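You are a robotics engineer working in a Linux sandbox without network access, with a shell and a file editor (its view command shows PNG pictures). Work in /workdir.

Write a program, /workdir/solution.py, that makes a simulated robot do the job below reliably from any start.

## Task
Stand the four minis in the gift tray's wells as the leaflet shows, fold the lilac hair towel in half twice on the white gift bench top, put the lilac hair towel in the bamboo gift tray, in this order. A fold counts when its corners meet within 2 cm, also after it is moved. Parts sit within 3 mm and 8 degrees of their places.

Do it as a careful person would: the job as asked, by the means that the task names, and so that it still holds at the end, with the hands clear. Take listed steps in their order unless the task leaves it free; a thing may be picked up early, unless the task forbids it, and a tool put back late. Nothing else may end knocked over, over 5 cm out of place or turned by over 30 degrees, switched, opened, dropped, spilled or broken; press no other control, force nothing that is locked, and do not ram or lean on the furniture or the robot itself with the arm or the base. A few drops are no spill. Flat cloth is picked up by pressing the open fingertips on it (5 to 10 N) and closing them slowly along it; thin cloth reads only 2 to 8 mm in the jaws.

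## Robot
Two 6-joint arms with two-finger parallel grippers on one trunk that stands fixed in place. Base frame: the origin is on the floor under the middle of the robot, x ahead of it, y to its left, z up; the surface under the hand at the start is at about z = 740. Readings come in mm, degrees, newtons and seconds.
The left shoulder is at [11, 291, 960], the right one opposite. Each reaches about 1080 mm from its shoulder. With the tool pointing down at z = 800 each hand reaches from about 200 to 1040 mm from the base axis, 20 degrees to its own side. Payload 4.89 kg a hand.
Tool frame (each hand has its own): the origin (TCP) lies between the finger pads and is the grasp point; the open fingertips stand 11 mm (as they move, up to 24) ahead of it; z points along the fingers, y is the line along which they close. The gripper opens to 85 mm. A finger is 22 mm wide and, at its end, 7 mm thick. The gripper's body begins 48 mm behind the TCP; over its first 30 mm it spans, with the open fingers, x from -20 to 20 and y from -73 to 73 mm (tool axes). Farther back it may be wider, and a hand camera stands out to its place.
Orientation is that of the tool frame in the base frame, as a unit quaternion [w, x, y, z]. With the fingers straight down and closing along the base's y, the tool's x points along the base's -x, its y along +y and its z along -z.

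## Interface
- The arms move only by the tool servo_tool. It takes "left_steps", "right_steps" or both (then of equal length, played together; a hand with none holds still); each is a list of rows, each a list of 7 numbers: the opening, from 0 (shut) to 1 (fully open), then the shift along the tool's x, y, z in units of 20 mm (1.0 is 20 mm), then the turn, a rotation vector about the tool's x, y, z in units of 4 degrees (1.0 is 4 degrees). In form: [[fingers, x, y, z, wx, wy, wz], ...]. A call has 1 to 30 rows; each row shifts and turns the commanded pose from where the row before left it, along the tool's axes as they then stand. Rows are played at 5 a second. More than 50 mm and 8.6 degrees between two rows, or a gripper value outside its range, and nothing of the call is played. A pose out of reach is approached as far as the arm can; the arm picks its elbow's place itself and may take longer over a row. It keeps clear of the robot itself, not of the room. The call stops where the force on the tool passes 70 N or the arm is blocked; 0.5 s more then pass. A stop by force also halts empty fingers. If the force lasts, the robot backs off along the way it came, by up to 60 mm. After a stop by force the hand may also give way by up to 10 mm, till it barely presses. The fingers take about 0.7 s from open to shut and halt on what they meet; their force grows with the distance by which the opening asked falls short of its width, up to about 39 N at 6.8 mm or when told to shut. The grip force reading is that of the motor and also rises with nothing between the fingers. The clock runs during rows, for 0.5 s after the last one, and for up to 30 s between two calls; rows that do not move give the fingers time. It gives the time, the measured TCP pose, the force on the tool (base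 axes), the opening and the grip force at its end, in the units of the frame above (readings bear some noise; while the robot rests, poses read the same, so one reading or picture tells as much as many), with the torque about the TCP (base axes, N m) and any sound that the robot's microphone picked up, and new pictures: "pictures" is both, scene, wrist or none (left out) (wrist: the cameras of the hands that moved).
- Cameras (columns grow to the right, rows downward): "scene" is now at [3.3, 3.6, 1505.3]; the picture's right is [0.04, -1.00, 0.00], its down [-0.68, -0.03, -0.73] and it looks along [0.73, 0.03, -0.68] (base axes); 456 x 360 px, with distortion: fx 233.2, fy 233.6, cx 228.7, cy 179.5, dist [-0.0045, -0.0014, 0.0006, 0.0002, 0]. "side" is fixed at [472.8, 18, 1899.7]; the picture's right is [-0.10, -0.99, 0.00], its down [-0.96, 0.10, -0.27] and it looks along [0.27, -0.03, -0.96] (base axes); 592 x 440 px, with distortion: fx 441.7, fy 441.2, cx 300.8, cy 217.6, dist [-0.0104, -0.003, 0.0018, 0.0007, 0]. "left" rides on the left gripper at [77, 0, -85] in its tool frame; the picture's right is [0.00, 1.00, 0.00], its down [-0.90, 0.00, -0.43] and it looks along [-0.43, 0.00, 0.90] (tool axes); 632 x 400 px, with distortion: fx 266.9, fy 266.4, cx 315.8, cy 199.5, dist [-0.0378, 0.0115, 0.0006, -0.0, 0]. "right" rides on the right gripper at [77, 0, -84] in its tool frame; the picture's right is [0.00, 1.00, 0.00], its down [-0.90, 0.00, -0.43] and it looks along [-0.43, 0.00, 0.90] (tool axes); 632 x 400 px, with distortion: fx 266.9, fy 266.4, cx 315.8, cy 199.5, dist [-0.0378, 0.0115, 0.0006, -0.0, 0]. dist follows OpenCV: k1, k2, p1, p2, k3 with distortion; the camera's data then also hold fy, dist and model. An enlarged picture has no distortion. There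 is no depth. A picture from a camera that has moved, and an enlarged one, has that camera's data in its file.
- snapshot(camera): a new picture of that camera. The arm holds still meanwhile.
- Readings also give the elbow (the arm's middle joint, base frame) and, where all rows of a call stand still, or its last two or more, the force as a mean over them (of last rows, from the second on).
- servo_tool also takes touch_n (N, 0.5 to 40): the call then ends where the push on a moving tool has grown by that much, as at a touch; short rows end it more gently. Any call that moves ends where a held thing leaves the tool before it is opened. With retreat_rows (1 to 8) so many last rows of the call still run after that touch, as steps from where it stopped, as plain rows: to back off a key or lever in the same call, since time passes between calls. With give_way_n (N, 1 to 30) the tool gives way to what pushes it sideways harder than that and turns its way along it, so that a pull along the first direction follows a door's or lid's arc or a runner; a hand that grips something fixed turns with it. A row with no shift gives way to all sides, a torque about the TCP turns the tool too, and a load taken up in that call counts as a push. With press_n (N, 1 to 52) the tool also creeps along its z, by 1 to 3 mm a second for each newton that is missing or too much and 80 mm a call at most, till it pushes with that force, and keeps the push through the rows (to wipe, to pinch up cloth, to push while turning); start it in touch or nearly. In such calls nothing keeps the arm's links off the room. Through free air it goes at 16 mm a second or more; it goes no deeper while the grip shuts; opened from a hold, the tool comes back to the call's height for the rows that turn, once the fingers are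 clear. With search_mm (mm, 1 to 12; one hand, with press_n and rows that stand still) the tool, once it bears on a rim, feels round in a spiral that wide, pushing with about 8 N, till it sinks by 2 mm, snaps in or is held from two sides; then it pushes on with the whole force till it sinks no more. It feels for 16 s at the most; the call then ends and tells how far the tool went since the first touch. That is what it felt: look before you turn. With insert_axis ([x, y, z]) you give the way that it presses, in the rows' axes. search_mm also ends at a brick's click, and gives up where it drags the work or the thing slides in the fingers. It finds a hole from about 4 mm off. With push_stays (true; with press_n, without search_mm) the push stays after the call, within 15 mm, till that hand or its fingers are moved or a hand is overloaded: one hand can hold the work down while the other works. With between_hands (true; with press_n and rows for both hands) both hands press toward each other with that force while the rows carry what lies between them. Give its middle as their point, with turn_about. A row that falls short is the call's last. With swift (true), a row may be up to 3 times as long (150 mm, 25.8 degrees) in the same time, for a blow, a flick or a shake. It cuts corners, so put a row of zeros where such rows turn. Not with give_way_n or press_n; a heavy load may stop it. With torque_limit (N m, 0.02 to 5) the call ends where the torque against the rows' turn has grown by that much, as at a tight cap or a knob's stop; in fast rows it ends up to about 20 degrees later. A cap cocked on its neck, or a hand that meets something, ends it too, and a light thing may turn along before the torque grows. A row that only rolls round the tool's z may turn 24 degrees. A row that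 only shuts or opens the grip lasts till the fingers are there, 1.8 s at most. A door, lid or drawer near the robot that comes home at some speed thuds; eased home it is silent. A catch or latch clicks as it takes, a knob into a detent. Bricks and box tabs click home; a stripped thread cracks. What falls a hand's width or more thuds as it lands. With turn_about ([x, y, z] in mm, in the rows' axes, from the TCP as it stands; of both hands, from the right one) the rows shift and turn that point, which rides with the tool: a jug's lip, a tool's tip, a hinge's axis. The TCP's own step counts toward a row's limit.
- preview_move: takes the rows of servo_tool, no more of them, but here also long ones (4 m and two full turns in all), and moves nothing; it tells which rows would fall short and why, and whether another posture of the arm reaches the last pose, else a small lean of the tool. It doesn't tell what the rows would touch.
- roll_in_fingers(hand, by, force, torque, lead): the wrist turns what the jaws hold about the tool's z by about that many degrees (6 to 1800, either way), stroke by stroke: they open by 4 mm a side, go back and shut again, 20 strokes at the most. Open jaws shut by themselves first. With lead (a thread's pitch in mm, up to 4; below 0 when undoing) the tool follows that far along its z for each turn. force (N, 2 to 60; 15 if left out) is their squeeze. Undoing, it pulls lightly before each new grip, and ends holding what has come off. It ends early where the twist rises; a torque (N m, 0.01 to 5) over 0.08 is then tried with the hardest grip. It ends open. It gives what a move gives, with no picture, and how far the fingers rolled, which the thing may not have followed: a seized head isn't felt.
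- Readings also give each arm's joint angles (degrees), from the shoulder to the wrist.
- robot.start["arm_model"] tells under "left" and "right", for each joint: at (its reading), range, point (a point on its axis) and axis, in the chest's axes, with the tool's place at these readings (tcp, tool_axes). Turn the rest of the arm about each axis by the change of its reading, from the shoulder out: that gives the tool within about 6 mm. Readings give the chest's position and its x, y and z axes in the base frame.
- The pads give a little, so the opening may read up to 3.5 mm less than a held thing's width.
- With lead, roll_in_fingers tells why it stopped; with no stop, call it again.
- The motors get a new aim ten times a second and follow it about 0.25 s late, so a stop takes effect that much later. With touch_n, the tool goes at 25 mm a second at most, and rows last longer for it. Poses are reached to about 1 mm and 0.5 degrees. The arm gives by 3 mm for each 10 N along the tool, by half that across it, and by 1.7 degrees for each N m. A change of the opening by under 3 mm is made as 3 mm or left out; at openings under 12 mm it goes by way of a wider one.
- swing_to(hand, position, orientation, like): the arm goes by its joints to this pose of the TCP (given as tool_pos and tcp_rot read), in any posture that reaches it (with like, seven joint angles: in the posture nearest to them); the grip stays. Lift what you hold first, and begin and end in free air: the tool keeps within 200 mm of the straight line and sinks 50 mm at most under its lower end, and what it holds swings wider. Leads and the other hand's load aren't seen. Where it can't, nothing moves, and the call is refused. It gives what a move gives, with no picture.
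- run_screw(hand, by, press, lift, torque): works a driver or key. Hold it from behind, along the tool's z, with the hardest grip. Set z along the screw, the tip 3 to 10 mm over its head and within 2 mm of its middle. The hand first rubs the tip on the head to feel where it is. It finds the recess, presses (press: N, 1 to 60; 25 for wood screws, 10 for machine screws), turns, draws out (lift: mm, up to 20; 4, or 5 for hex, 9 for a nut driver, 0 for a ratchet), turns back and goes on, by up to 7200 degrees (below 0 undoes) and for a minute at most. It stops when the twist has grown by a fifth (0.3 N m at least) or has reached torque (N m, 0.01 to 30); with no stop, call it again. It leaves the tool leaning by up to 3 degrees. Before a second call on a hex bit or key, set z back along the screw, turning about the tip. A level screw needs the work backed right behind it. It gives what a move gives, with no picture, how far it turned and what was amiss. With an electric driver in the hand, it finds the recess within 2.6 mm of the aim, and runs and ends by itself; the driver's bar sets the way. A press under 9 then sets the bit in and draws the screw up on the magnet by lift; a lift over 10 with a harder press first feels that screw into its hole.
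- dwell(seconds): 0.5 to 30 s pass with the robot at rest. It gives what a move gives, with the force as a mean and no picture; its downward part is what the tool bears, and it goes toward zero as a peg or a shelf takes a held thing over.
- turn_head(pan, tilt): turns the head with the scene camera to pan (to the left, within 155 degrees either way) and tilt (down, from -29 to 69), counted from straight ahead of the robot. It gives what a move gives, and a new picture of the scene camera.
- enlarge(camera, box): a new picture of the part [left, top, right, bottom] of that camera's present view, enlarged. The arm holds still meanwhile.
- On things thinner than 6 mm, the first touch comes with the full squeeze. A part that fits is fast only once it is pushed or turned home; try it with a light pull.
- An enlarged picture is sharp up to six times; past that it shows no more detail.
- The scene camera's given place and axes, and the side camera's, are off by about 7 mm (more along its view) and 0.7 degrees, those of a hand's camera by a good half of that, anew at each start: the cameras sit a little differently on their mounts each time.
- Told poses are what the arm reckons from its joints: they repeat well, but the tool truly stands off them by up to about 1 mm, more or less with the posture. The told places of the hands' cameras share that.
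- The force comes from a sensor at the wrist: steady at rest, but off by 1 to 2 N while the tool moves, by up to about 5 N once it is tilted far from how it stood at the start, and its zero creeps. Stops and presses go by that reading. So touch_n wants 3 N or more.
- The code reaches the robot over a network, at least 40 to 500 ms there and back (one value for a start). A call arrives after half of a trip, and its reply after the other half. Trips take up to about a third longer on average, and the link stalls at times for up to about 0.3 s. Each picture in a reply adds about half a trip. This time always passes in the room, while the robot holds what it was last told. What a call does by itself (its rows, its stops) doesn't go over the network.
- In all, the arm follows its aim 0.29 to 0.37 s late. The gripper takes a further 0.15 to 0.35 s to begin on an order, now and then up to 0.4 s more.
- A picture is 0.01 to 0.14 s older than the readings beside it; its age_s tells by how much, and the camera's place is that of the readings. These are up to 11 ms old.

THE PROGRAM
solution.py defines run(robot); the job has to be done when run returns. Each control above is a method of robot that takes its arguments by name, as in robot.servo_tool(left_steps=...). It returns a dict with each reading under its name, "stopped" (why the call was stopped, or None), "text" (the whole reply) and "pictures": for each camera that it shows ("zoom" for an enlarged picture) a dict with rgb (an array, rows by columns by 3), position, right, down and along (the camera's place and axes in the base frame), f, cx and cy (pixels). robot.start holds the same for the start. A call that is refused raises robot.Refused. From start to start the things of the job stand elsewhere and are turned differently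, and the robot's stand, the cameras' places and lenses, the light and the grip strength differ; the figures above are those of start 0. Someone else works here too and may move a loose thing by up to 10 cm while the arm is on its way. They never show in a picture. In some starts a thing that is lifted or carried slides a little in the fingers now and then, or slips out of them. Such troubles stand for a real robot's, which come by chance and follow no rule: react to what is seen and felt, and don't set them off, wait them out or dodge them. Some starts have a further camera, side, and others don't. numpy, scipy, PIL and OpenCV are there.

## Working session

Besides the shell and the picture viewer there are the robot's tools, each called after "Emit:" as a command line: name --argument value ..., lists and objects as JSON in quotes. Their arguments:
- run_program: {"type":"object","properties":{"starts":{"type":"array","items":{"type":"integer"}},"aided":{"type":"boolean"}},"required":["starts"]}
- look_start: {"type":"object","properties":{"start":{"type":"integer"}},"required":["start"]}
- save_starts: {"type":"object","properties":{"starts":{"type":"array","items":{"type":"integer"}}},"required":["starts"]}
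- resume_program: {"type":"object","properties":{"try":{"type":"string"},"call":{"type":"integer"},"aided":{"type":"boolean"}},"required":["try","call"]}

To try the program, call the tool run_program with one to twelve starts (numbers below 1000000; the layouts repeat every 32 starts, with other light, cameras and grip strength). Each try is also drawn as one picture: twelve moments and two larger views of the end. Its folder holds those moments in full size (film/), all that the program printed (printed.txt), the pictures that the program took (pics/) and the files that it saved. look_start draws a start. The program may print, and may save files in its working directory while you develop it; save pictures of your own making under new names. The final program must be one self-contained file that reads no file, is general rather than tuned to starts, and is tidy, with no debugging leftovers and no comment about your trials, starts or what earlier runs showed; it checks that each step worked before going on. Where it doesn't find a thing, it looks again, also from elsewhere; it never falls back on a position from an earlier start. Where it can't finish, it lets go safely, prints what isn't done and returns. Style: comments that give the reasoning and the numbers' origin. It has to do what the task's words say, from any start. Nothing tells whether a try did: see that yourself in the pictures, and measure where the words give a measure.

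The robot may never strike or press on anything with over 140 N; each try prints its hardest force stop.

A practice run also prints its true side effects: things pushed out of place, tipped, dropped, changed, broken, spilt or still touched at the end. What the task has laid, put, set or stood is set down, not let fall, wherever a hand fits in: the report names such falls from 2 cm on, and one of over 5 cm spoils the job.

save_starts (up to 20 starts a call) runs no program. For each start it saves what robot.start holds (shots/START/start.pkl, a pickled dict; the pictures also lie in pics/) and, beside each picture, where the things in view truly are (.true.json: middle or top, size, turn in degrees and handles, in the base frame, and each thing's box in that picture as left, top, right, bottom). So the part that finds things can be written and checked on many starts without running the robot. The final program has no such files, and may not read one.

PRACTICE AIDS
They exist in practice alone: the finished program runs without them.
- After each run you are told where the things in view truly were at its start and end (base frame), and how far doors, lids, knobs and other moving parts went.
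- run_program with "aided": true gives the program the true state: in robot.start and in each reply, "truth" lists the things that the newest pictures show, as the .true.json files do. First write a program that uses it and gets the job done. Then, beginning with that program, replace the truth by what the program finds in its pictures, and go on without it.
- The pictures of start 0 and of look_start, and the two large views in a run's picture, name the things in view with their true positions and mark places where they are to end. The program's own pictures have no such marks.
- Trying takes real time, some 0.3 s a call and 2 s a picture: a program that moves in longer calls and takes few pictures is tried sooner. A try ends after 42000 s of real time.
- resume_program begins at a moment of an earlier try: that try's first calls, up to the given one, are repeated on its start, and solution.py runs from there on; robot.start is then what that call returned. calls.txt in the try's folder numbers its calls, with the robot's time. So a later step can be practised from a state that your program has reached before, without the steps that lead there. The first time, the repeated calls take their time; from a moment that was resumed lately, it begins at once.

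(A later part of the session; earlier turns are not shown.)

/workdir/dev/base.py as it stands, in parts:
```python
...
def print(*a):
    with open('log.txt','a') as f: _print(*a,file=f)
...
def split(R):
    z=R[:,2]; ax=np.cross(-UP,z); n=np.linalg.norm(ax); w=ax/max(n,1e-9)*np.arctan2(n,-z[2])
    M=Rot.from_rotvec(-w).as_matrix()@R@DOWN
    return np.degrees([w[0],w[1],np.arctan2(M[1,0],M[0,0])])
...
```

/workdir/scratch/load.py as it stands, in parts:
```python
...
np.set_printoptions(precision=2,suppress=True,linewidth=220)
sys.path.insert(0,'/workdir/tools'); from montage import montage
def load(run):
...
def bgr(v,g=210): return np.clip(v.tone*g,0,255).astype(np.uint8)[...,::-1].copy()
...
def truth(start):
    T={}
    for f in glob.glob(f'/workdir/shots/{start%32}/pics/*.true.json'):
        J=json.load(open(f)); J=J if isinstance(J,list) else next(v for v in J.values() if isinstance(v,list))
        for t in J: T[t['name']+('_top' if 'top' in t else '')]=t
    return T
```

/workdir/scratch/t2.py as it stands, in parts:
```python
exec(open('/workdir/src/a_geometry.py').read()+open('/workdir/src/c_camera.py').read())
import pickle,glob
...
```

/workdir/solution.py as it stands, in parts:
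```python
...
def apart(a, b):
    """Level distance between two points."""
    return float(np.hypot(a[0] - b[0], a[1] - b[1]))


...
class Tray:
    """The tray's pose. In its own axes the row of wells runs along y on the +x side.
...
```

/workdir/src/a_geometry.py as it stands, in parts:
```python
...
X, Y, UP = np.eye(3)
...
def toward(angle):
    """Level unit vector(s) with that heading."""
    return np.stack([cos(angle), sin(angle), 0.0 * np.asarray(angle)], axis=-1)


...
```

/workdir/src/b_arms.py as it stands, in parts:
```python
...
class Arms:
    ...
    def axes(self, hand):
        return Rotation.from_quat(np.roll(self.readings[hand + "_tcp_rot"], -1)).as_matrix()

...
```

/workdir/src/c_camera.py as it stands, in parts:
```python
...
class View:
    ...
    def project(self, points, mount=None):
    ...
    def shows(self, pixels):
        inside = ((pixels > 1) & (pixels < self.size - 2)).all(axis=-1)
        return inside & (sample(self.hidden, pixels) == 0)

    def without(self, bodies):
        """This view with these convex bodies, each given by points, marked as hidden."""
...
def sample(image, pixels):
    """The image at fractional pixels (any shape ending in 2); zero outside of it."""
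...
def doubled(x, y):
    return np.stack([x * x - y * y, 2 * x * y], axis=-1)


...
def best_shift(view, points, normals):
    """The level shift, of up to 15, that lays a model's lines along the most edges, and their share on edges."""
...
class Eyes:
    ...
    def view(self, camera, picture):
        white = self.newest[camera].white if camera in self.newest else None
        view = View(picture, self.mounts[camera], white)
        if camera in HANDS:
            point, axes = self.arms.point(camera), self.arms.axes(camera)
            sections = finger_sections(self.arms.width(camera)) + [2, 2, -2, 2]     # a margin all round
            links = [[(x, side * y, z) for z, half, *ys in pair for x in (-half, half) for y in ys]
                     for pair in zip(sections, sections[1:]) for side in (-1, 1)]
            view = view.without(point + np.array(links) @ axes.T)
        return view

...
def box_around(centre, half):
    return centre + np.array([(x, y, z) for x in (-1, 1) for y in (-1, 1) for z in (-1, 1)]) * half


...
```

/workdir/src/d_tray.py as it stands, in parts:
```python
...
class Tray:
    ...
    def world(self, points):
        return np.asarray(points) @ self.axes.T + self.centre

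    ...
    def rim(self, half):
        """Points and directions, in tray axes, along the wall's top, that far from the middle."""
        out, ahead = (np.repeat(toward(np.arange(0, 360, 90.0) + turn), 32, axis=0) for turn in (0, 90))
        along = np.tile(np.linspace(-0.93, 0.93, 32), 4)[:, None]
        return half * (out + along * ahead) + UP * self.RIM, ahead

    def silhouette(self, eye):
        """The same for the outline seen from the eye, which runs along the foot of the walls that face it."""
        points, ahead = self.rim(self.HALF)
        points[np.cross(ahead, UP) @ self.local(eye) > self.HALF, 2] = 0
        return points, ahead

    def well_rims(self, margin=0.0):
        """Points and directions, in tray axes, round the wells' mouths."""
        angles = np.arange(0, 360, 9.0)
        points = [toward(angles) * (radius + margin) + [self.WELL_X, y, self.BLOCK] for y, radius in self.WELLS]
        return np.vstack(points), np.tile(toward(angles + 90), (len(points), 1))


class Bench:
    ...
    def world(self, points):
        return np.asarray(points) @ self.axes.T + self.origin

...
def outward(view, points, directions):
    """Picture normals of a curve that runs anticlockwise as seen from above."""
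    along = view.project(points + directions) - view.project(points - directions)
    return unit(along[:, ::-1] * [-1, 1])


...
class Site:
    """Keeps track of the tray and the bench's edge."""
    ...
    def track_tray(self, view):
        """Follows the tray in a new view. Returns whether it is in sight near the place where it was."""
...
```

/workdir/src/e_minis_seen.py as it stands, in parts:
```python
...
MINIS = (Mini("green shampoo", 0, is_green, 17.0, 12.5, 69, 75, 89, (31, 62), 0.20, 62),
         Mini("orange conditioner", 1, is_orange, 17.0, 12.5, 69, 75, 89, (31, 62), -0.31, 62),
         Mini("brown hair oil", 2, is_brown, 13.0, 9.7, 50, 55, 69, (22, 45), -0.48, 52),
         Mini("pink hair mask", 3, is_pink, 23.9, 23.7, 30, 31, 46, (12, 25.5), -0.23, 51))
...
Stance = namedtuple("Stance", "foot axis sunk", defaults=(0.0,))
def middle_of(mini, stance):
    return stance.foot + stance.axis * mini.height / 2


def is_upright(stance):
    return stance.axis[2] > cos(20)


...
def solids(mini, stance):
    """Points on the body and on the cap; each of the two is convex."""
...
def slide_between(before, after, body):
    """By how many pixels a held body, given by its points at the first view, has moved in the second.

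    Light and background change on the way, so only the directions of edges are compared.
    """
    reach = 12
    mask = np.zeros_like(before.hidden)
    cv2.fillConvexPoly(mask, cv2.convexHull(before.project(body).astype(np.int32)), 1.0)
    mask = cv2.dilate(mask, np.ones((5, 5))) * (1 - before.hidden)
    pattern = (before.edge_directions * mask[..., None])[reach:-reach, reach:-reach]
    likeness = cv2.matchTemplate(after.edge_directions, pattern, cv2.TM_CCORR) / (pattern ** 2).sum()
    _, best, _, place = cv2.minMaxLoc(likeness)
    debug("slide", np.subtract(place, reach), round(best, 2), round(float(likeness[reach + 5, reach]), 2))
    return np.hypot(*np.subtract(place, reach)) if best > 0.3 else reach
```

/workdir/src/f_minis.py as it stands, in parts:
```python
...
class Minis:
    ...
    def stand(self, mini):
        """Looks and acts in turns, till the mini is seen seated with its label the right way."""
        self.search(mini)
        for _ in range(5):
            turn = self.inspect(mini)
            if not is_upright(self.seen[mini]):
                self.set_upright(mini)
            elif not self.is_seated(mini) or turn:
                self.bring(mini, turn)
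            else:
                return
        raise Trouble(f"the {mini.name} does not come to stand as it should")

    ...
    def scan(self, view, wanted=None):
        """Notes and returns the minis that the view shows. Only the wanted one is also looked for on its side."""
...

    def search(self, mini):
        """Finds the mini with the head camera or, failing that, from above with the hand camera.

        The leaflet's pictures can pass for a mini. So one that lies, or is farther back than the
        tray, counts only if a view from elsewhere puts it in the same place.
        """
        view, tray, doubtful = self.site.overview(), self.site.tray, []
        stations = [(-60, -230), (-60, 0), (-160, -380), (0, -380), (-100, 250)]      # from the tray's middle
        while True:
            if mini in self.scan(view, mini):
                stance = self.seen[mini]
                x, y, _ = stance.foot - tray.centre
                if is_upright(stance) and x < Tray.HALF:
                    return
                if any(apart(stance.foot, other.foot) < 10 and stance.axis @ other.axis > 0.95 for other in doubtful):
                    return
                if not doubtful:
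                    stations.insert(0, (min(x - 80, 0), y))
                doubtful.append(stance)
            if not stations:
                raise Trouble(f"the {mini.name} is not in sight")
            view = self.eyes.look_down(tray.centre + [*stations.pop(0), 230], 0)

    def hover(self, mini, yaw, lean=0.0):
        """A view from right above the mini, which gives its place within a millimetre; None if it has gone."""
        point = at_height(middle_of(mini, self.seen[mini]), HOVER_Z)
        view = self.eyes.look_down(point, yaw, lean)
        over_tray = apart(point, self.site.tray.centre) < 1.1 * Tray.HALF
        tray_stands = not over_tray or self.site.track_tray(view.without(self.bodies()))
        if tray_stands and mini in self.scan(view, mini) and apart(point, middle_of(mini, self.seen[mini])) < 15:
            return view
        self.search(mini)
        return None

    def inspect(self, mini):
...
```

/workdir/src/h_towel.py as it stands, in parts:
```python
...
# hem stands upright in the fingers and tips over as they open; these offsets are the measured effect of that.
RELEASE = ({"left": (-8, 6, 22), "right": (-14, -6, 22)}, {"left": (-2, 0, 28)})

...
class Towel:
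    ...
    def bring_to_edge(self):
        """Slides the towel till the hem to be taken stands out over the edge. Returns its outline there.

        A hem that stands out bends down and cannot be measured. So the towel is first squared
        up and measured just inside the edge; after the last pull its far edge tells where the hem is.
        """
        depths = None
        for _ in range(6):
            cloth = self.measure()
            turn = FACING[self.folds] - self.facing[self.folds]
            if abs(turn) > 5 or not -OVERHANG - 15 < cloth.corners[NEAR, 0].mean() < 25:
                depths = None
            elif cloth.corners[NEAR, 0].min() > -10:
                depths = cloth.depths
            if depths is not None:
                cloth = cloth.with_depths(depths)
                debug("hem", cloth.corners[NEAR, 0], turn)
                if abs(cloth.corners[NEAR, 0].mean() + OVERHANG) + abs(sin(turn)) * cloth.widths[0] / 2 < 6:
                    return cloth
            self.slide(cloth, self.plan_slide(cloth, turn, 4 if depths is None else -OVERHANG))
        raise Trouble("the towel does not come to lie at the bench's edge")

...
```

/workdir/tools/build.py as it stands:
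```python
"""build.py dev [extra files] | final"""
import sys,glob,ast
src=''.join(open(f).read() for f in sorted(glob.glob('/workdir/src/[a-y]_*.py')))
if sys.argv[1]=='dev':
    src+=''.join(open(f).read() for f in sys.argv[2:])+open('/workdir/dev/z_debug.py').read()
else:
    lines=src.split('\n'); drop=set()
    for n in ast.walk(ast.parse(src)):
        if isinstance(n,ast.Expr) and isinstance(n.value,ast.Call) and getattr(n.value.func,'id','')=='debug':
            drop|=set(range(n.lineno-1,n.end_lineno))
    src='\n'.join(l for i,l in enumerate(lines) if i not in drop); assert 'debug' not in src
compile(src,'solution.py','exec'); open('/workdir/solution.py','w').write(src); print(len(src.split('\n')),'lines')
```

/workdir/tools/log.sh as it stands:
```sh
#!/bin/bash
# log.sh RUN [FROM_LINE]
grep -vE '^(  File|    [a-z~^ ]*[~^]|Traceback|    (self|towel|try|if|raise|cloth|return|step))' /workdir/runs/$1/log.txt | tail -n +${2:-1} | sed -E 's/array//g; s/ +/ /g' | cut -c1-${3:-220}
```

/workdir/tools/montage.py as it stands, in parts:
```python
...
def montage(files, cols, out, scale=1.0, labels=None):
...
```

Emit:
run_program --starts '[2064,2081,2114,2151,3212,2222,2255,2289,2322,2355]' --aided true

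```text
start 2064: the program ran to its end; ended at 453 s after 206 calls; force stops 0; side effects: none; picture: runs/025_start2064/film.png
truly, at the start (base frame, mm): bamboo gift tray middle [809.0, -225.0, 756.0], turned 90.0 degrees; green mini shampoo bottle middle [828.0, -513.0, 784.0], turned -34.0 degrees; orange mini conditioner bottle middle [693.0, -501.0, 784.0], turned 90.0 degrees; brown mini hair oil bottle middle [957.0, -425.0, 774.0], turned 5.0 degrees; pink mini hair mask jar middle [814.0, -429.0, 763.0], turned 78.0 degrees; lilac hair towel middle [859.0, 237.0, 743.0], its own corners [[689.0, 38.0, 743.0], [978.0, 3.0, 743.0], [1033.0, 438.0, 743.0], [736.0, 472.0, 745.0]], 99% lying open; white gift bench top top [960.0, 0.0, 740.0], turned -90.0 degrees; bamboo gift tray top [809.0, -257.0, 746.0], turned 90.0 degrees
truly, at the end (base frame, mm): bamboo gift tray middle [809.0, -225.0, 756.0], turned 90.0 degrees; green mini shampoo bottle middle [717.0, -126.0, 790.0], turned 90.0 degrees; orange mini conditioner bottle middle [778.0, -127.0, 790.0], turned 89.0 degrees; brown mini hair oil bottle middle [811.0, -255.0, 780.0], turned 88.0 degrees; pink mini hair mask jar middle [814.0, -429.0, 763.0], turned 78.0 degrees; lilac hair towel middle [859.0, 237.0, 743.0], its own corners [[689.0, 38.0, 743.0], [978.0, 3.0, 743.0], [1033.0, 438.0, 743.0], [736.0, 472.0, 745.0]], 99% lying open; white gift bench top top [960.0, 0.0, 740.0], turned -90.0 degrees; bamboo gift tray top [809.0, -257.0, 746.0], turned 90.0 degrees
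Trouble: the green shampoo has slid in the fingers.
Trouble: the orange conditioner has slid in the fingers.
Trouble: the brown hair oil has slid in the fingers.
Trouble: the brown hair oil has slid in the fingers.
Trouble: the brown hair oil has slid in the fingers.
Trouble: the brown hair oil has slid in the fingers.
Trouble: the brown hair oil has slid in the fingers.
Not done: stand the brown hair oil in its well; stand the pink hair mask in its well; fold the towel once; fold it again; lay it in the tray; see that the minis still stand.

start 2081: the program ran to its end; ended at 522 s after 255 calls; force stops 0; side effects: none; picture: runs/025_start2081/film.png
truly, at the start (base frame, mm): bamboo gift tray middle [819.0, -138.0, 756.0], turned -100.0 degrees; green mini shampoo bottle middle [895.0, -450.0, 784.0], turned -22.0 degrees; orange mini conditioner bottle middle [778.0, -382.0, 784.0], turned -43.0 degrees; brown mini hair oil bottle middle [698.0, -345.0, 774.0], turned -51.0 degrees; pink mini hair mask jar middle [945.0, -358.0, 763.0], turned -112.0 degrees; lilac hair towel middle [838.0, 326.0, 743.0], its own corners [[659.0, 135.0, 743.0], [947.0, 87.0, 743.0], [1020.0, 519.0, 743.0], [726.0, 566.0, 745.0]], 99% lying open; white gift bench top top [910.0, 100.0, 740.0], turned -90.0 degrees; bamboo gift tray top [825.0, -107.0, 746.0], turned -100.0 degrees
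truly, at the end (base frame, mm): bamboo gift tray middle [819.0, -138.0, 756.0], turned -100.0 degrees; green mini shampoo bottle middle [894.0, -250.0, 790.0], turned -100.0 degrees; orange mini conditioner bottle middle [833.0, -240.0, 790.0], turned -100.0 degrees; brown mini hair oil bottle middle [777.0, -229.0, 780.0], turned -100.0 degrees; pink mini hair mask jar middle [715.0, -219.0, 769.0], turned -99.0 degrees; lilac hair towel middle [821.0, -99.0, 758.0], its own corners [[720.0, -20.0, 761.0], [735.0, -14.0, 769.0], [726.0, -17.0, 749.0], [724.0, -14.0, 756.0]], 26% lying open; white gift bench top top [910.0, 100.0, 740.0], turned -90.0 degrees; bamboo gift tray top [825.0, -107.0, 746.0], turned -100.0 degrees
Done.

start 2114: the program ran to its end; ended at 622 s after 295 calls; force stops 0; side effects: none; picture: runs/025_start2114/film.png
truly, at the start (base frame, mm): bamboo gift tray middle [880.0, -323.0, 756.0], turned -179.0 degrees; green mini shampoo bottle middle [825.0, -618.0, 784.0], turned 72.0 degrees; orange mini conditioner bottle middle [754.0, -571.0, 784.0], turned -126.0 degrees; brown mini hair oil bottle middle [934.0, -571.0, 774.0], turned 179.0 degrees; pink mini hair mask jar middle [860.0, -541.0, 763.0], turned 100.0 degrees; lilac hair towel middle [880.0, 70.0, 743.0], its own corners [[698.0, -118.0, 743.0], [985.0, -171.0, 743.0], [1065.0, 260.0, 743.0], [771.0, 312.0, 745.0]], 99% lying open; white gift bench top top [960.0, -100.0, 740.0], turned -90.0 degrees; bamboo gift tray top [912.0, -322.0, 746.0], turned -179.0 degrees
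truly, at the end (base frame, mm): bamboo gift tray middle [880.0, -323.0, 756.0], turned -179.0 degrees; green mini shampoo bottle middle [782.0, -417.0, 790.0], turned 179.0 degrees; orange mini conditioner bottle middle [782.0, -356.0, 790.0], turned -179.0 degrees; brown mini hair oil bottle middle [782.0, -298.0, 780.0], turned 179.0 degrees; pink mini hair mask jar middle [780.0, -235.0, 769.0], turned 180.0 degrees; lilac hair towel middle [919.0, -317.0, 758.0], its own corners [[980.0, -206.0, 761.0], [983.0, -216.0, 769.0], [981.0, -206.0, 749.0], [984.0, -203.0, 755.0]], 26% lying open; white gift bench top top [960.0, -100.0, 740.0], turned -90.0 degrees; bamboo gift tray top [912.0, -322.0, 746.0], turned -179.0 degrees
Trouble: the green shampoo has slid in the fingers.
Trouble: the pink hair mask is not in the fingers.
Done.

start 2151: the program ran to its end; ended at 560 s after 269 calls; force stops 0; side effects: none; picture: runs/025_start2151/film.png
truly, at the start (base frame, mm): bamboo gift tray middle [790.0, -183.0, 756.0], turned -91.0 degrees; green mini shampoo bottle middle [658.0, -434.0, 784.0], turned 149.0 degrees; orange mini conditioner bottle middle [906.0, -366.0, 784.0], turned 152.0 degrees; brown mini hair oil bottle middle [955.0, -451.0, 774.0], turned 136.0 degrees; pink mini hair mask jar middle [885.0, -470.0, 763.0], turned 60.0 degrees; lilac hair towel middle [810.0, 273.0, 743.0], its own corners [[627.0, 86.0, 743.0], [914.0, 31.0, 743.0], [996.0, 462.0, 743.0], [702.0, 515.0, 745.0]], 99% lying open; white gift bench top top [910.0, 50.0, 740.0], turned -90.0 degrees; bamboo gift tray top [791.0, -152.0, 746.0], turned -91.0 degrees
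truly, at the end (base frame, mm): bamboo gift tray middle [790.0, -183.0, 756.0], turned -91.0 degrees; green mini shampoo bottle middle [882.0, -283.0, 790.0], turned -91.0 degrees; orange mini conditioner bottle middle [822.0, -281.0, 790.0], turned -91.0 degrees; brown mini hair oil bottle middle [762.0, -281.0, 780.0], turned -93.0 degrees; pink mini hair mask jar middle [701.0, -280.0, 769.0], turned -90.0 degrees; lilac hair towel middle [789.0, -147.0, 758.0], its own corners [[677.0, -80.0, 761.0], [688.0, -76.0, 768.0], [685.0, -83.0, 749.0], [682.0, -80.0, 755.0]], 26% lying open; white gift bench top top [910.0, 50.0, 740.0], turned -90.0 degrees; bamboo gift tray top [790.0, -152.0, 746.0], turned -91.0 degrees
Trouble: stopped in row 21 (right hand): the held thing left the tool; the commanded pose is now the measured one.
Done.

start 3212: the program ran to its end; ended at 908 s after 388 calls; force stops 0; side effects: none; picture: runs/025_start3212/film.png
truly, at the start (base frame, mm): bamboo gift tray middle [791.0, -143.0, 756.0], turned -101.0 degrees; green mini shampoo bottle middle [845.0, -380.0, 784.0], turned -161.0 degrees; orange mini conditioner bottle middle [686.0, -399.0, 784.0], turned -29.0 degrees; brown mini hair oil bottle middle [978.0, -436.0, 774.0], turned -35.0 degrees; pink mini hair mask jar middle [765.0, -415.0, 763.0], turned -54.0 degrees; lilac hair towel middle [848.0, 332.0, 743.0], its own corners [[638.0, 175.0, 743.0], [913.0, 77.0, 743.0], [1061.0, 490.0, 743.0], [779.0, 588.0, 745.0]], 99% lying open; white gift bench top top [910.0, 100.0, 740.0], turned -90.0 degrees; bamboo gift tray top [797.0, -112.0, 746.0], turned -101.0 degrees
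truly, at the end (base frame, mm): bamboo gift tray middle [791.0, -142.0, 756.0], turned -101.0 degrees; green mini shampoo bottle middle [864.0, -256.0, 790.0], turned -100.0 degrees; orange mini conditioner bottle middle [803.0, -244.0, 790.0], turned -101.0 degrees; brown mini hair oil bottle middle [747.0, -233.0, 780.0], turned -99.0 degrees; pink mini hair mask jar middle [685.0, -221.0, 769.0], turned -103.0 degrees; lilac hair towel middle [796.0, -105.0, 758.0], its own corners [[695.0, -18.0, 760.0], [713.0, -15.0, 768.0], [707.0, -24.0, 749.0], [705.0, -19.0, 755.0]], 26% lying open; white gift bench top top [910.0, 100.0, 740.0], turned -90.0 degrees; bamboo gift tray top [797.0, -112.0, 746.0], turned -101.0 degrees
Trouble: the label of the green shampoo cannot be made out.
Trouble: the label of the green shampoo cannot be made out.
Trouble: the label of the green shampoo cannot be made out.
Trouble: the label of the green shampoo cannot be made out.
Trouble: the label of the green shampoo cannot be made out.
Not done: see that the minis still stand.

start 2222: the program ran to its end; ended at 548 s after 252 calls; force stops 0; side effects: none; picture: runs/025_start2222/film.png
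truly, at the start (base frame, mm): bamboo gift tray middle [788.0, -113.0, 756.0], turned -89.0 degrees; green mini shampoo bottle middle [852.0, -365.0, 784.0], turned 55.0 degrees; orange mini conditioner bottle middle [786.0, -410.0, 784.0], turned -116.0 degrees; brown mini hair oil bottle middle [741.0, -324.0, 774.0], turned 116.0 degrees; pink mini hair mask jar middle [673.0, -324.0, 763.0], turned -108.0 degrees; lilac hair towel middle [842.0, 342.0, 743.0], its own corners [[661.0, 153.0, 743.0], [948.0, 101.0, 743.0], [1026.0, 533.0, 743.0], [732.0, 583.0, 745.0]], 99% lying open; white gift bench top top [910.0, 100.0, 740.0], turned -90.0 degrees; bamboo gift tray top [787.0, -82.0, 746.0], turned -89.0 degrees
truly, at the end (base frame, mm): bamboo gift tray middle [787.0, -113.0, 756.0], turned -89.0 degrees; green mini shampoo bottle middle [882.0, -209.0, 790.0], turned -88.0 degrees; orange mini conditioner bottle middle [821.0, -211.0, 790.0], turned -90.0 degrees; brown mini hair oil bottle middle [763.0, -212.0, 780.0], turned -91.0 degrees; pink mini hair mask jar middle [701.0, -213.0, 769.0], turned -87.0 degrees; lilac hair towel middle [783.0, -75.0, 758.0], its own corners [[669.0, -16.0, 760.0], [684.0, -7.0, 769.0], [675.0, -9.0, 749.0], [672.0, -8.0, 756.0]], 26% lying open; white gift bench top top [910.0, 100.0, 740.0], turned -90.0 degrees; bamboo gift tray top [787.0, -82.0, 746.0], turned -89.0 degrees
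Done.

start 2255: the program ran to its end; ended at 493 s after 249 calls; force stops 0; side effects: none; picture: runs/025_start2255/film.png
truly, at the start (base frame, mm): bamboo gift tray middle [794.0, -171.0, 756.0], turned -90.0 degrees; green mini shampoo bottle middle [747.0, -354.0, 784.0], turned 7.0 degrees; orange mini conditioner bottle middle [649.0, -421.0, 784.0], turned -8.0 degrees; brown mini hair oil bottle middle [774.0, -452.0, 774.0], turned 40.0 degrees; pink mini hair mask jar middle [859.0, -369.0, 763.0], turned 94.0 degrees; lilac hair towel middle [875.0, 264.0, 743.0], its own corners [[716.0, 56.0, 743.0], [1008.0, 37.0, 743.0], [1037.0, 474.0, 743.0], [738.0, 491.0, 745.0]], 99% lying open; white gift bench top top [910.0, 50.0, 740.0], turned -90.0 degrees; bamboo gift tray top [794.0, -140.0, 746.0], turned -90.0 degrees
truly, at the end (base frame, mm): bamboo gift tray middle [794.0, -172.0, 756.0], turned -90.0 degrees; green mini shampoo bottle middle [886.0, -271.0, 790.0], turned -89.0 degrees; orange mini conditioner bottle middle [826.0, -271.0, 790.0], turned -91.0 degrees; brown mini hair oil bottle middle [768.0, -271.0, 780.0], turned -89.0 degrees; pink mini hair mask jar middle [705.0, -271.0, 769.0], turned -88.0 degrees; lilac hair towel middle [789.0, -134.0, 758.0], its own corners [[676.0, -67.0, 761.0], [690.0, -62.0, 768.0], [683.0, -73.0, 749.0], [680.0, -70.0, 755.0]], 27% lying open; white gift bench top top [910.0, 50.0, 740.0], turned -90.0 degrees; bamboo gift tray top [794.0, -141.0, 746.0], turned -90.0 degrees
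Done.

start 2289: the program ran to its end; ended at 510 s after 250 calls; force stops 0; side effects: none; picture: runs/025_start2289/film.png
truly, at the start (base frame, mm): bamboo gift tray middle [838.0, -130.0, 756.0], turned -94.0 degrees; green mini shampoo bottle middle [945.0, -368.0, 784.0], turned -128.0 degrees; orange mini conditioner bottle middle [907.0, -446.0, 784.0], turned 100.0 degrees; brown mini hair oil bottle middle [693.0, -397.0, 774.0], turned -34.0 degrees; pink mini hair mask jar middle [852.0, -336.0, 763.0], turned 172.0 degrees; lilac hair towel middle [818.0, 293.0, 743.0], its own corners [[626.0, 115.0, 743.0], [909.0, 46.0, 743.0], [1014.0, 472.0, 743.0], [723.0, 541.0, 745.0]], 99% lying open; white gift bench top top [910.0, 100.0, 740.0], turned -90.0 degrees; bamboo gift tray top [840.0, -99.0, 746.0], turned -94.0 degrees
truly, at the end (base frame, mm): bamboo gift tray middle [838.0, -130.0, 756.0], turned -94.0 degrees; green mini shampoo bottle middle [923.0, -235.0, 790.0], turned -95.0 degrees; orange mini conditioner bottle middle [863.0, -231.0, 790.0], turned -93.0 degrees; brown mini hair oil bottle middle [804.0, -226.0, 780.0], turned -90.0 degrees; pink mini hair mask jar middle [743.0, -221.0, 769.0], turned -95.0 degrees; lilac hair towel middle [836.0, -92.0, 758.0], its own corners [[724.0, -25.0, 760.0], [741.0, -17.0, 768.0], [733.0, -20.0, 749.0], [734.0, -17.0, 756.0]], 27% lying open; white gift bench top top [910.0, 100.0, 740.0], turned -90.0 degrees; bamboo gift tray top [840.0, -99.0, 746.0], turned -94.0 degrees
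Done.

start 2322: the program ran to its end; ended at 508 s after 272 calls; force stops 0; side effects: none; picture: runs/025_start2322/film.png
truly, at the start (base frame, mm): bamboo gift tray middle [763.0, -227.0, 756.0], turned -86.0 degrees; green mini shampoo bottle middle [747.0, -417.0, 784.0], turned -96.0 degrees; orange mini conditioner bottle middle [823.0, -441.0, 784.0], turned -109.0 degrees; brown mini hair oil bottle middle [946.0, -459.0, 774.0], turned 20.0 degrees; pink mini hair mask jar middle [676.0, -513.0, 763.0], turned -119.0 degrees; lilac hair towel middle [861.0, 212.0, 743.0], its own corners [[644.0, 65.0, 743.0], [915.0, -46.0, 743.0], [1081.0, 360.0, 743.0], [804.0, 471.0, 745.0]], 99% lying open; white gift bench top top [910.0, 0.0, 740.0], turned -90.0 degrees; bamboo gift tray top [760.0, -195.0, 746.0], turned -86.0 degrees
truly, at the end (base frame, mm): bamboo gift tray middle [763.0, -227.0, 756.0], turned -86.0 degrees; green mini shampoo bottle middle [863.0, -318.0, 790.0], turned -86.0 degrees; orange mini conditioner bottle middle [801.0, -322.0, 790.0], turned -87.0 degrees; brown mini hair oil bottle middle [744.0, -327.0, 780.0], turned -87.0 degrees; pink mini hair mask jar middle [682.0, -331.0, 769.0], turned -85.0 degrees; lilac hair towel middle [756.0, -190.0, 758.0], its own corners [[643.0, -131.0, 761.0], [654.0, -124.0, 768.0], [644.0, -133.0, 749.0], [641.0, -133.0, 756.0]], 26% lying open; white gift bench top top [910.0, 0.0, 740.0], turned -90.0 degrees; bamboo gift tray top [760.0, -195.0, 746.0], turned -86.0 degrees
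Trouble: stopped in row 10 (right hand): the held thing left the tool; the commanded pose is now the measured one.
Done.

start 2355: the program ran to its end; ended at 526 s after 260 calls; force stops 0; side effects: none; picture: runs/025_start2355/film.png
truly, at the start (base frame, mm): bamboo gift tray middle [816.0, -275.0, 756.0], turned -92.0 degrees; green mini shampoo bottle middle [920.0, -478.0, 784.0], turned -94.0 degrees; orange mini conditioner bottle middle [836.0, -491.0, 784.0], turned -64.0 degrees; brown mini hair oil bottle middle [782.0, -591.0, 774.0], turned 155.0 degrees; pink mini hair mask jar middle [691.0, -588.0, 763.0], turned -82.0 degrees; lilac hair towel middle [840.0, 191.0, 743.0], its own corners [[709.0, -35.0, 743.0], [1000.0, -18.0, 743.0], [974.0, 420.0, 743.0], [676.0, 399.0, 745.0]], 99% lying open; white gift bench top top [910.0, -50.0, 740.0], turned -90.0 degrees; bamboo gift tray top [818.0, -244.0, 746.0], turned -92.0 degrees
truly, at the end (base frame, mm): bamboo gift tray middle [816.0, -275.0, 756.0], turned -92.0 degrees; green mini shampoo bottle middle [906.0, -377.0, 790.0], turned -94.0 degrees; orange mini conditioner bottle middle [844.0, -374.0, 790.0], turned -95.0 degrees; brown mini hair oil bottle middle [786.0, -373.0, 780.0], turned -95.0 degrees; pink mini hair mask jar middle [724.0, -370.0, 769.0], turned -92.0 degrees; lilac hair towel middle [811.0, -241.0, 758.0], its own corners [[705.0, -169.0, 761.0], [716.0, -165.0, 768.0], [707.0, -173.0, 749.0], [703.0, -172.0, 755.0]], 27% lying open; white gift bench top top [910.0, -50.0, 740.0], turned -90.0 degrees; bamboo gift tray top [817.0, -244.0, 746.0], turned -92.0 degrees
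Done.
```

```bash
cd /workdir; python3 tools/corners.py '025*'; tools/log.sh 025_start2064 | grep -E "slide \[" | cut -c1-100;  tools/log.sh 025_start3212 | grep -A22 "in tray" | grep '^\[' | cut -c1-110; cat runs/02[345]*/log.txt | grep -E "slide \[ ?-?[0-9]+ +-?[0-9]+\]" | sed -E 's/.*slide //; s/ +/ /g; s/\[ /[/' | awk '{print $3, $1, $2}' | sort -n | head -40 | tr '\n' ';'
```

```text
2064 
2081  S(-4,-3)(-1,2) S(-1,-3)(-0,2) P(-0,2)(11,-6)(-0,1) P(1,1)(9,-4)(-1,3) P(2,3)(6,-4)(-9,4)
2114  S(-4,2)(0,4) S(-1,2)(0,4) P(1,3)(1,1)(-2,1) P(1,4)(1,3)(-4,4) P(3,3)(0,-1)(-10,1)
2151  S(-5,1)(1,2) S(-2,1)(1,2) P(1,2)(10,2)(3,1) P(1,3)(10,3)(3,5) P(3,3)(8,3)(-3,7)
2222  S(-4,-0)(-0,0) S(-1,-1)(-0,0) P(1,-0)(11,-8)(-1,-3) P(0,1)(9,-7)(-3,-0) P(3,1)(6,-7)(-9,2)
2255  S(-5,1)(2,2) S(-1,1)(2,2) P(2,2)(9,6)(2,5) P(3,3)(9,7)(2,8) P(3,3)(7,6)(-7,11)
2289  S(-1,-1)(-5,3) S(3,-3)(-5,3) P(-5,4)(14,-7)(-1,-0) P(-5,4)(14,-5)(-1,2) P(-1,3)(9,-5)(-8,3)
2322  S(-5,1)(-1,0) S(-1,1)(-1,1) P(-1,0)(1,3)(-3,3) P(0,1)(1,5)(-5,7) P(3,0)(1,2)(-11,8)
2355  S(-6,1)(-0,1) S(-2,1)(1,1) P(1,1)(5,3)(-1,4) P(1,1)(4,4)(-2,6) P(4,1)(2,4)(-9,8)
3212  S(-4,-0)(0,3) S(0,-1)(2,3) P(2,2)(15,0)(2,4) P(2,3)(14,1)(1,6) P(3,5)(13,4)(-4,10)
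[c26 p13 t53] slide [0 0] 0.27 0.14
[c45 p19 t96] slide [0 0] 0.33 0.13
[c69 p26 t141] slide [0 0] 0.24 0.1
[c90 p33 t187] slide [0 0] 0.32 0.12
[c119 p44 t254] slide [0 1] 0.27 0.17
[c138 p50 t295] slide [0 0] 0.28 0.16
[c159 p57 t343] slide [0 0] 0.29 0.19
[c179 p64 t390] slide [-1 -4] 0.16 0.07
[c199 p71 t434] slide [0 1] 0.29 0.14
[c248 p87 t546] in tray [[42.0, -103.0], [35.0, 107.0], [-111.0, 112.0], [-109.0, -110.0]] 15.995922724161701
[c252 p91 t546] seen green shampoo [ 842.6 -249.6 764. ] 
[c254 p92 t558] tray [-1.2 0. 0. ] [ 790.9 -142.4 -101.2] 0.68
[c254 p92 t558] seen green shampoo [ 863.7 -256.5 746. ] 
[c258 p94 t567] seen green shampoo [ 842.6 -249.6 764. ] 
[c258 p94 t567] label -0.5 179.5
[c260 p95 t574] tray [-1.2 0. 0. ] [ 791. -141.8 -101.3] 0.91
[c260 p95 t574] seen green shampoo [ 864.4 -256. 746. ] 
[c264 p97 t582] seen green shampoo [ 842.6 -249.7 764. ] 
[c264 p97 t582] label -0.5 179.5
[c266 p98 t590] tray [-1.2 0. 0. ] [ 791.2 -142.1 -101.2] 0.7
[c266 p98 t590] seen green shampoo [ 863.9 -256.3 746. ] 
[c270 p100 t599] seen green shampoo [ 842.6 -249.6 764. ] 
[c270 p100 t599] label -0.5 179.5
[c272 p101 t607] tray [-1.2 0. 0. ] [ 791.3 -142.2 -101.2] 0.78
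[c272 p101 t607] seen green shampoo [ 864.5 -256.5 746. ] 
[c276 p103 t616] seen green shampoo [ 842.6 -249.6 764. ] 
[c276 p103 t616] label -0.5 179.5
[c276 p103 t616] TROUBLE the label of the green shampoo cannot be made out
[c280 p107 t616] seen green shampoo [ 842.6 -249.6 764. ] 
[c282 p108 t633] tray [-1.2 0. 0. ] [ 791.2 -142.6 -101.2] 0.7
[c282 p108 t633] seen green shampoo [ 863.9 -256.8 746. ] 
[c286 p110 t641] seen green shampoo [ 842.6 -249.6 764. ] 
0.16 [-1 -4];0.24 [0 0];0.27 [0 0];0.27 [0 1];0.28 [0 0];0.29 [0 0];0.29 [0 0];0.29 [0 1];0.32 [0 0];0.32 [1 1];0.33 [0 0];0.37 [0 0];0.38 [0 -9];0.4 [1 -3];0.4 [2 -5];0.41 [0 0];0.43 [0 0];0.45 [0 0];0.45 [0 0];0.45 [0 0];0.46 [0 0];0.46 [0 0];0.46 [0 0];0.47 [-1 -6];0.47 [0 0];0.47 [0 0];0.47 [0 1];0.47 [1 -2];0.48 [0 0];0.48 [0 0];0.48 [0 0];0.49 [0 0];0.5 [0 0];0.5 [0 0];0.5 [0 0];0.5 [0 0];0.5 [0 0];0.5 [0 0];0.51 [0 0];0.51 [0 0];
```

```bash
cd /workdir; cat > scratch/t15.py <<'E'
exec(open('/workdir/scratch/load.py').read())
V=load('025_start2064'); ims=[]
for p in (12,13,43,44,63,64):
    v=V[p]; e=np.linalg.norm(v.edge_directions,axis=2)
    ims+=[bgr(v)[150:380,216:416],cv2.cvtColor(np.uint8(e*255),cv2.COLOR_GRAY2BGR)[150:380,216:416]]
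    print(p,v.white,np.median(e))
montage(ims,4,'/workdir/scratch/m.png',1.5)
E
python3 scratch/t15.py
```

```text
12 [118. 117. 102.] 0.1729534
13 [118. 117. 102.] 0.331708
43 [118. 117. 102.] 0.18889792
44 [118. 117. 102.] 0.31449974
63 [118. 117. 102.] 0.35918212
64 [118. 117. 102.] 0.29008102
```

View /workdir/scratch/m.png

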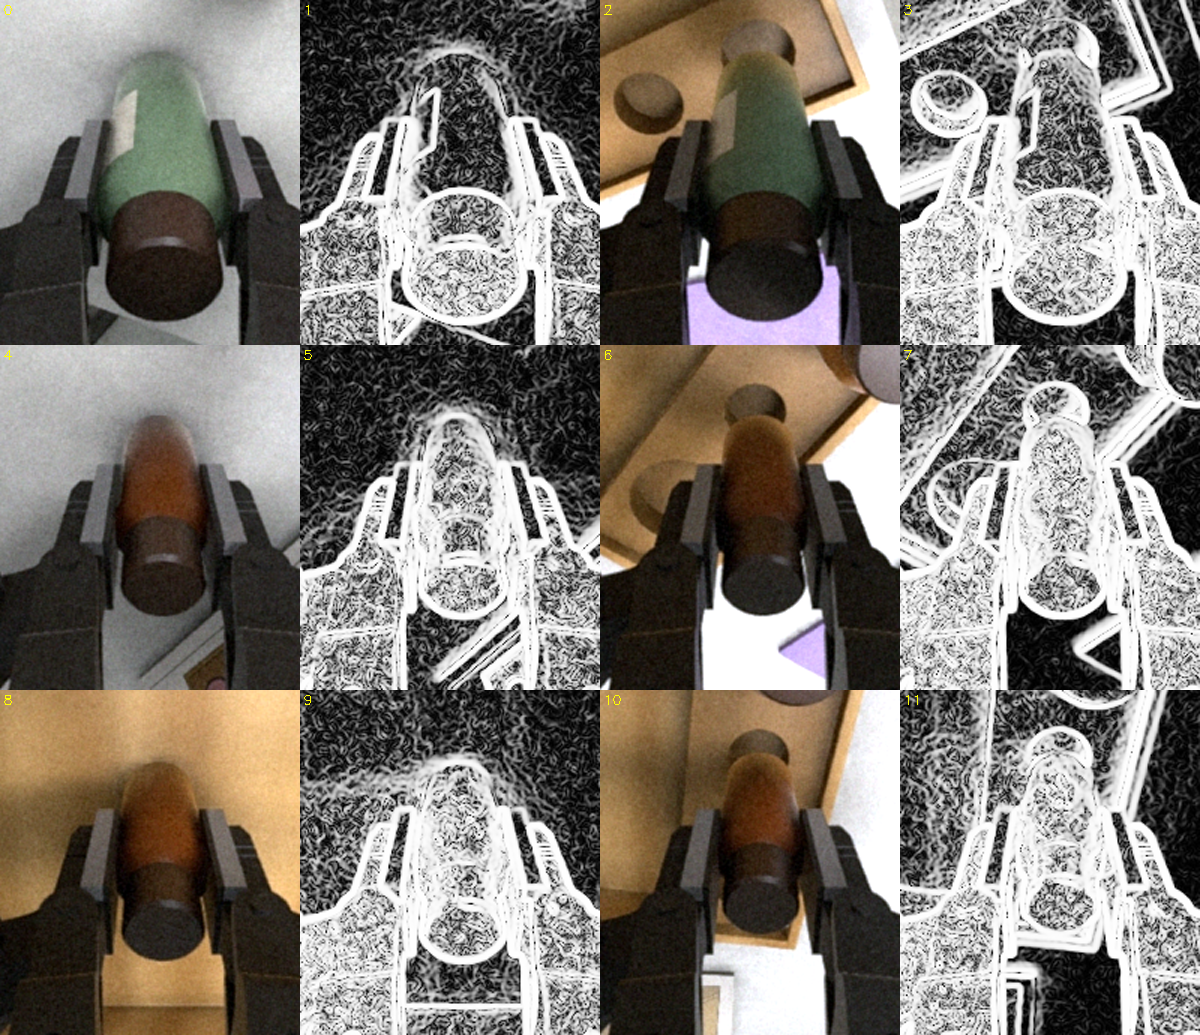

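```bash
cd /workdir; python3 - <<'E'
import sys; sys.path.insert(0,'/workdir/tools'); from sub import sub
sub('e_minis_seen.py','''so only the directions of edges are compared.
    """
    reach = 12
''','''so only the directions of edges are compared. Grain
    on the dark parts can bring the likeness down to a quarter; under 0.15 the body is not found again.
    """
    reach = 20
''')
sub('e_minis_seen.py',"if best > 0.3 else reach","if best > 0.15 else reach")
sub('f_minis.py','''        """Finds the mini with the head camera or, failing that, from above with the hand camera.

        The leaflet's pictures can pass for a mini. So one that lies, or is farther back than the
        tray, counts only if a view from elsewhere puts it in the same place.
        """
''','''        """Finds the mini with the head camera or, failing that, from above with the hand camera.

        What may be a drawing counts only if a view from elsewhere puts it in the same place.
        """
''')
sub('f_minis.py','''    def search(self, mini):''','''    def may_be_drawing(self, stance):
        """The leaflet's drawings can pass for a mini that lies, or for one that stands behind the tray."""
        return not is_upright(stance) or stance.foot[0] > self.site.tray.centre[0] + Tray.HALF

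    def search(self, mini):''')
sub('f_minis.py','''                x, y, _ = stance.foot - tray.centre
                if is_upright(stance) and x < Tray.HALF:
                    return
''','''                if not self.may_be_drawing(stance):
                    return
''')
sub('f_minis.py','''                if not doubtful:
''','''                if not doubtful:
                    x, y, _ = stance.foot - tray.centre
''')
sub('f_minis.py','''        if tray_stands and mini in self.scan(view, mini) and apart(point, middle_of(mini, self.seen[mini])) < 15:
            return view
        self.search(mini)
        return None
''','''        in_sight = tray_stands and mini in self.scan(view, mini)
        if in_sight and apart(point, middle_of(mini, self.seen[mini])) < 15:
            return view
        if not in_sight or self.may_be_drawing(self.seen[mini]):
            self.search(mini)
        return None
''')
sub('h_towel.py','''RELEASE = ({"left": (-8, 6, 22), "right": (-14, -6, 22)}, {"left": (-2, 0, 28)})''','''RELEASE = ({"left": (-9, 10, 22), "right": (-11, 0, 22)}, {"left": (1, 3, 28)})''')
sub('y_run.py',"for _ in range(5):","for _ in range(6):")
E
python3 tools/build.py final; awk 'length>120{print FNR": "length}' solution.py; python3 tools/build.py dev
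# margins of other thresholds in the recent runs
cat runs/02[345]*/log.txt | grep -E "\] tray \[" | grep -v -E "True|False" | awk '{print $NF}' | sort -n | head -12 | tr '\n' ' '; echo; cat runs/02[45]*/log.txt | grep calibrated | awk '{printf "%.2f ", $NF}'; echo; cat runs/02[45]*/log.txt | grep -E " grip " | sed -E 's/.*grip //' | sort | uniq -c | tr -s ' ' | tr '\n' ';'; echo; grep -c searched runs/02[45]*/log.txt | grep -v ":0"; grep -h lowered runs/02[45]*/log.txt | sed -E 's/.*, //; s/\]//' | sort -n | tail -3; grep -hE "towel \S+ \[[^]]*\] [0-9]" runs/02[45]*/log.txt | awk '{printf "%s ", $NF}'
```

```text
1674 lines
1725 lines
0.62 0.66 0.68 0.68 0.69 0.69 0.7 0.7 0.7 0.7 0.71 0.71 
0.97 0.97 0.97 0.99 0.97 0.98 0.93 0.89 0.93 0.97 0.97 0.94 0.95 0.96 0.99 0.96 0.98 0.94 0.99 0.98 0.93 0.97 
 10 [10.0]; 4 [10.1]; 1 [10.4]; 2 [10.5]; 4 [2.3, 2.7]; 4 [2.3, 2.8]; 1 [2.4, 2.4]; 1 [2.4, 2.7]; 3 [2.4, 2.8]; 3 [2.6, 2.6]; 2 [2.6, 2.9]; 8 [2.7, 2.7]; 16 [2.8, 2.8]; 4 [2.8, 3.2]; 9 [2.9, 2.9]; 1 [2.9, 3.2]; 3 [3.0, 3.0]; 1 [3.1, 2.7]; 1 [3.2, 2.8]; 2 [3.2, 3.2]; 3 [4.7]; 21 [4.8]; 5 [4.9]; 3 [5.0]; 6 [5.1]; 13 [5.2]; 1 [5.3]; 7 [5.5]; 1 [5.6]; 3 [6.0]; 8 [8.4]; 8 [8.7]; 9 [8.8]; 4 [8.9]; 1 [9.0]; 4 [9.1]; 25 [9.2]; 10 [9.3]; 5 [9.4]; 8 [9.6]; 2 [9.7]; 4 [9.9];
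2.0
2.8
4.0
0.78 0.91 0.92 0.93 0.68 0.91 0.64 0.92 0.78 0.91 0.66 0.82 0.79 0.91 0.94 0.84 0.85 0.9 0.63 0.91 0.81 0.95 0.6 0.87 0.8 0.83 0.65 0.78 0.78 0.9 0.94 0.74 0.83 0.91 0.89 0.87 0.61 0.73 0.61 0.67 0.89 0.94 
```

```bash
cd /workdir; grep -E "\] tray \[.* 0\.(6[0-9]?|7[0-3]?)$" runs/02[345]*/log.txt | cut -c6-100 | tr -s ' ' | head -30; cat > scratch/t22.py <<'E'
# track_tray's share where the tray is, and where it is not
exec(open('/workdir/scratch/load.py').read())
import re
rng=np.random.default_rng(0); F=[]
for r in ('025_start2064','025_start2114','024_start1312','025_start2222'):
    V=load(r); L=open(f'/workdir/runs/{r}/log.txt').read()
    for p in [int(m.group(1)) for m in re.finditer(r' p(\d+) t\d+\] tray \[.* 0\.\d+\n',L)][:9]:
        v=V[p]; t=v.truth['bamboo gift tray']
        for a in (0,90,180,270,rng.uniform(0,360)):
            tray=Tray(*(np.array(t['centre'][:2])+toward(t['yaw']+a)[:2]*rng.uniform(30,100)),t['yaw'])
            lines = tray.silhouette(v.eye), tray.rim(Tray.HALF), tray.rim(Tray.INNER), tray.well_rims()
            P,Dr=(np.vstack(x) for x in zip(*lines)); F.append((a%90==0,best_shift(v,tray.world(P),outward(v,tray.world(P),Dr@tray.axes.T))[1]))
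    del V
F=np.array(F); print(np.percentile(F[F[:,0]==1,1],[50,90,98,100]),np.percentile(F[F[:,0]==0,1],[50,90,98,100]))
E
python3 scratch/t22.py
```

```text
023_start327/log.txt:[c268 p94 t570] tray [-1.2 1.2 0. ] [ 791.8 -183.9 -90.5] 0.66
023_start401/log.txt:[c258 p87 t519] tray [-1.2 0. 0. ] [ 839.4 -130.5 -94.3] 0.68
023_start66/log.txt:[c296 p117 t673] tray [-1.2 0. 0. ] [ 881.1 -323.1 -179.4] 0.71
025_start2255/log.txt:[c97 p36 t213] tray [-1.2 0. 0. ] [ 793.3 -171.4 -90.3] 0.62
025_start3212/log.txt:[c254 p92 t558] tray [-1.2 0. 0. ] [ 790.9 -142.4 -101.2] 0.68
025_start3212/log.txt:[c266 p98 t590] tray [-1.2 0. 0. ] [ 791.2 -142.1 -101.2] 0.7
025_start3212/log.txt:[c282 p108 t633] tray [-1.2 0. 0. ] [ 791.2 -142.6 -101.2] 0.7
025_start3212/log.txt:[c294 p114 t666] tray [-1.2 0. 0. ] [ 791.3 -142.2 -101.2] 0.71
025_start3212/log.txt:[c310 p124 t708] tray [-1.2 0. 0. ] [ 791. -142.2 -101.2] 0.7
025_start3212/log.txt:[c322 p130 t740] tray [-1.2 0. 0. ] [ 791.2 -142.2 -101.3] 0.7
025_start3212/log.txt:[c338 p140 t778] tray [-1.2 0. 0. ] [ 791.2 -142.1 -101.2] 0.71
025_start3212/log.txt:[c350 p146 t810] tray [-1.2 0. 0. ] [ 791.2 -142.3 -101.2] 0.69
025_start3212/log.txt:[c366 p156 t850] tray [-1.2 0. 0. ] [ 791.1 -142.1 -101.2] 0.72
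025_start3212/log.txt:[c378 p162 t882] tray [-1.2 0. 0. ] [ 791.4 -142.2 -101.2] 0.69
[0.27 0.48 0.61 0.69] [0.15 0.33 0.47 0.6 ]
```

```bash
cd /workdir; grep -E "\] tray \[" runs/025_start2255/log.txt | awk '{printf "%s:%s ", $2, $NF}'; cat > scratch/t15.py <<'E'
exec(open('/workdir/scratch/load.py').read())
V=load('025_start2255'); v=V[36]; t=v.truth['bamboo gift tray']; tray=Tray(793.3,-171.4,-90.3)
lines = tray.silhouette(v.eye), tray.rim(Tray.HALF), tray.rim(Tray.INNER), tray.well_rims()
P,Dr=(np.vstack(x) for x in zip(*lines)); im=cv2.resize(bgr(v),None,fx=1.5,fy=1.5)
px=v.project(tray.world(P)); s=(sample(v.edge_directions,px)*doubled(*outward(v,tray.world(P),Dr@tray.axes.T).T)).sum(1)
for q,k in zip(px[v.shows(px)],s[v.shows(px)]): cv2.circle(im,tuple(np.round(q*1.5).astype(int).tolist()),2,(0,255,0) if k>.5 else (0,0,255),-1)
cv2.imwrite('/workdir/scratch/m.png',im)
E
python3 scratch/t15.py
```

```text
p14:0.93 p15:0.92 p21:0.93 p22:0.94 p29:0.94 p30:0.91 p36:0.62 p37:0.85 p85:True 
```

View /workdir/scratch/m.png

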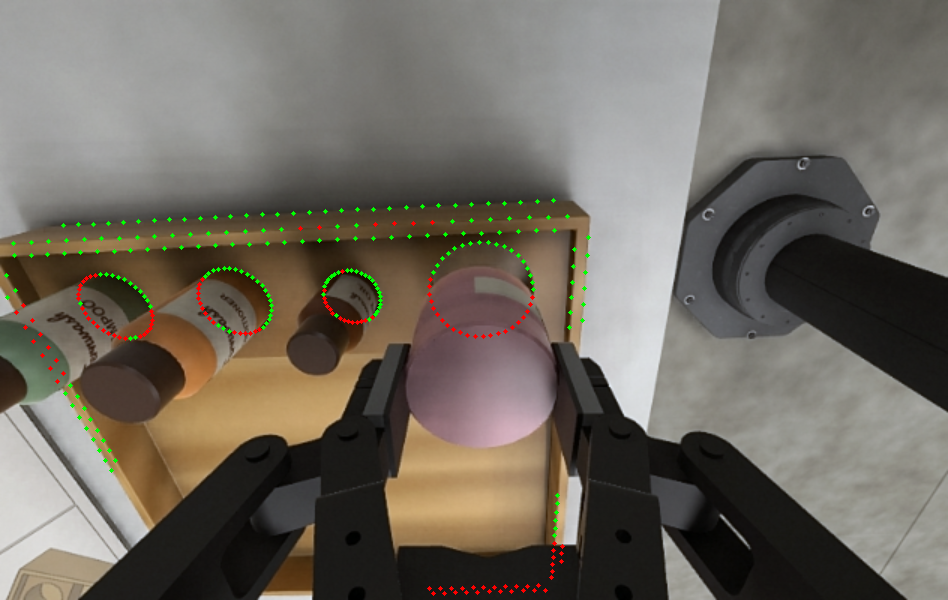

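```bash
cd /workdir; python3 - <<'E'
import sys; sys.path.insert(0,'/workdir/tools'); from sub import sub
sub('c_camera.py','''            view = view.without(point + np.array(links) @ axes.T)
''','''            palm = box_around(-63 * UP, [22, 52, 17])
            view = view.without(point + np.array([*links, palm]) @ axes.T)
''')
E
python3 tools/build.py dev; cat > scratch/t15.py <<'E'
exec(open('/workdir/scratch/load.py').read())
debug=lambda *a,**k:print(*a)
V=load('025_start2255'); v=V[36]; s=Site(None,None); s.tray=Tray(793.3,-171.4,-90.3)
B=[so for m in MINIS for k,t in v.truth.items() if k.startswith(m.name.split()[0]) and 'mini' in k for so in solids(m,Stance(np.array([*t['centre'][:2],t['foot_top_z'][0]]),UP,18*(m.well<3)))]
s.track_tray(v.without(B))
E
python3 scratch/t15.py
```

```text
1726 lines
tray [0. 0. 0.] [ 793.3 -171.4  -90.3] 0.84
```

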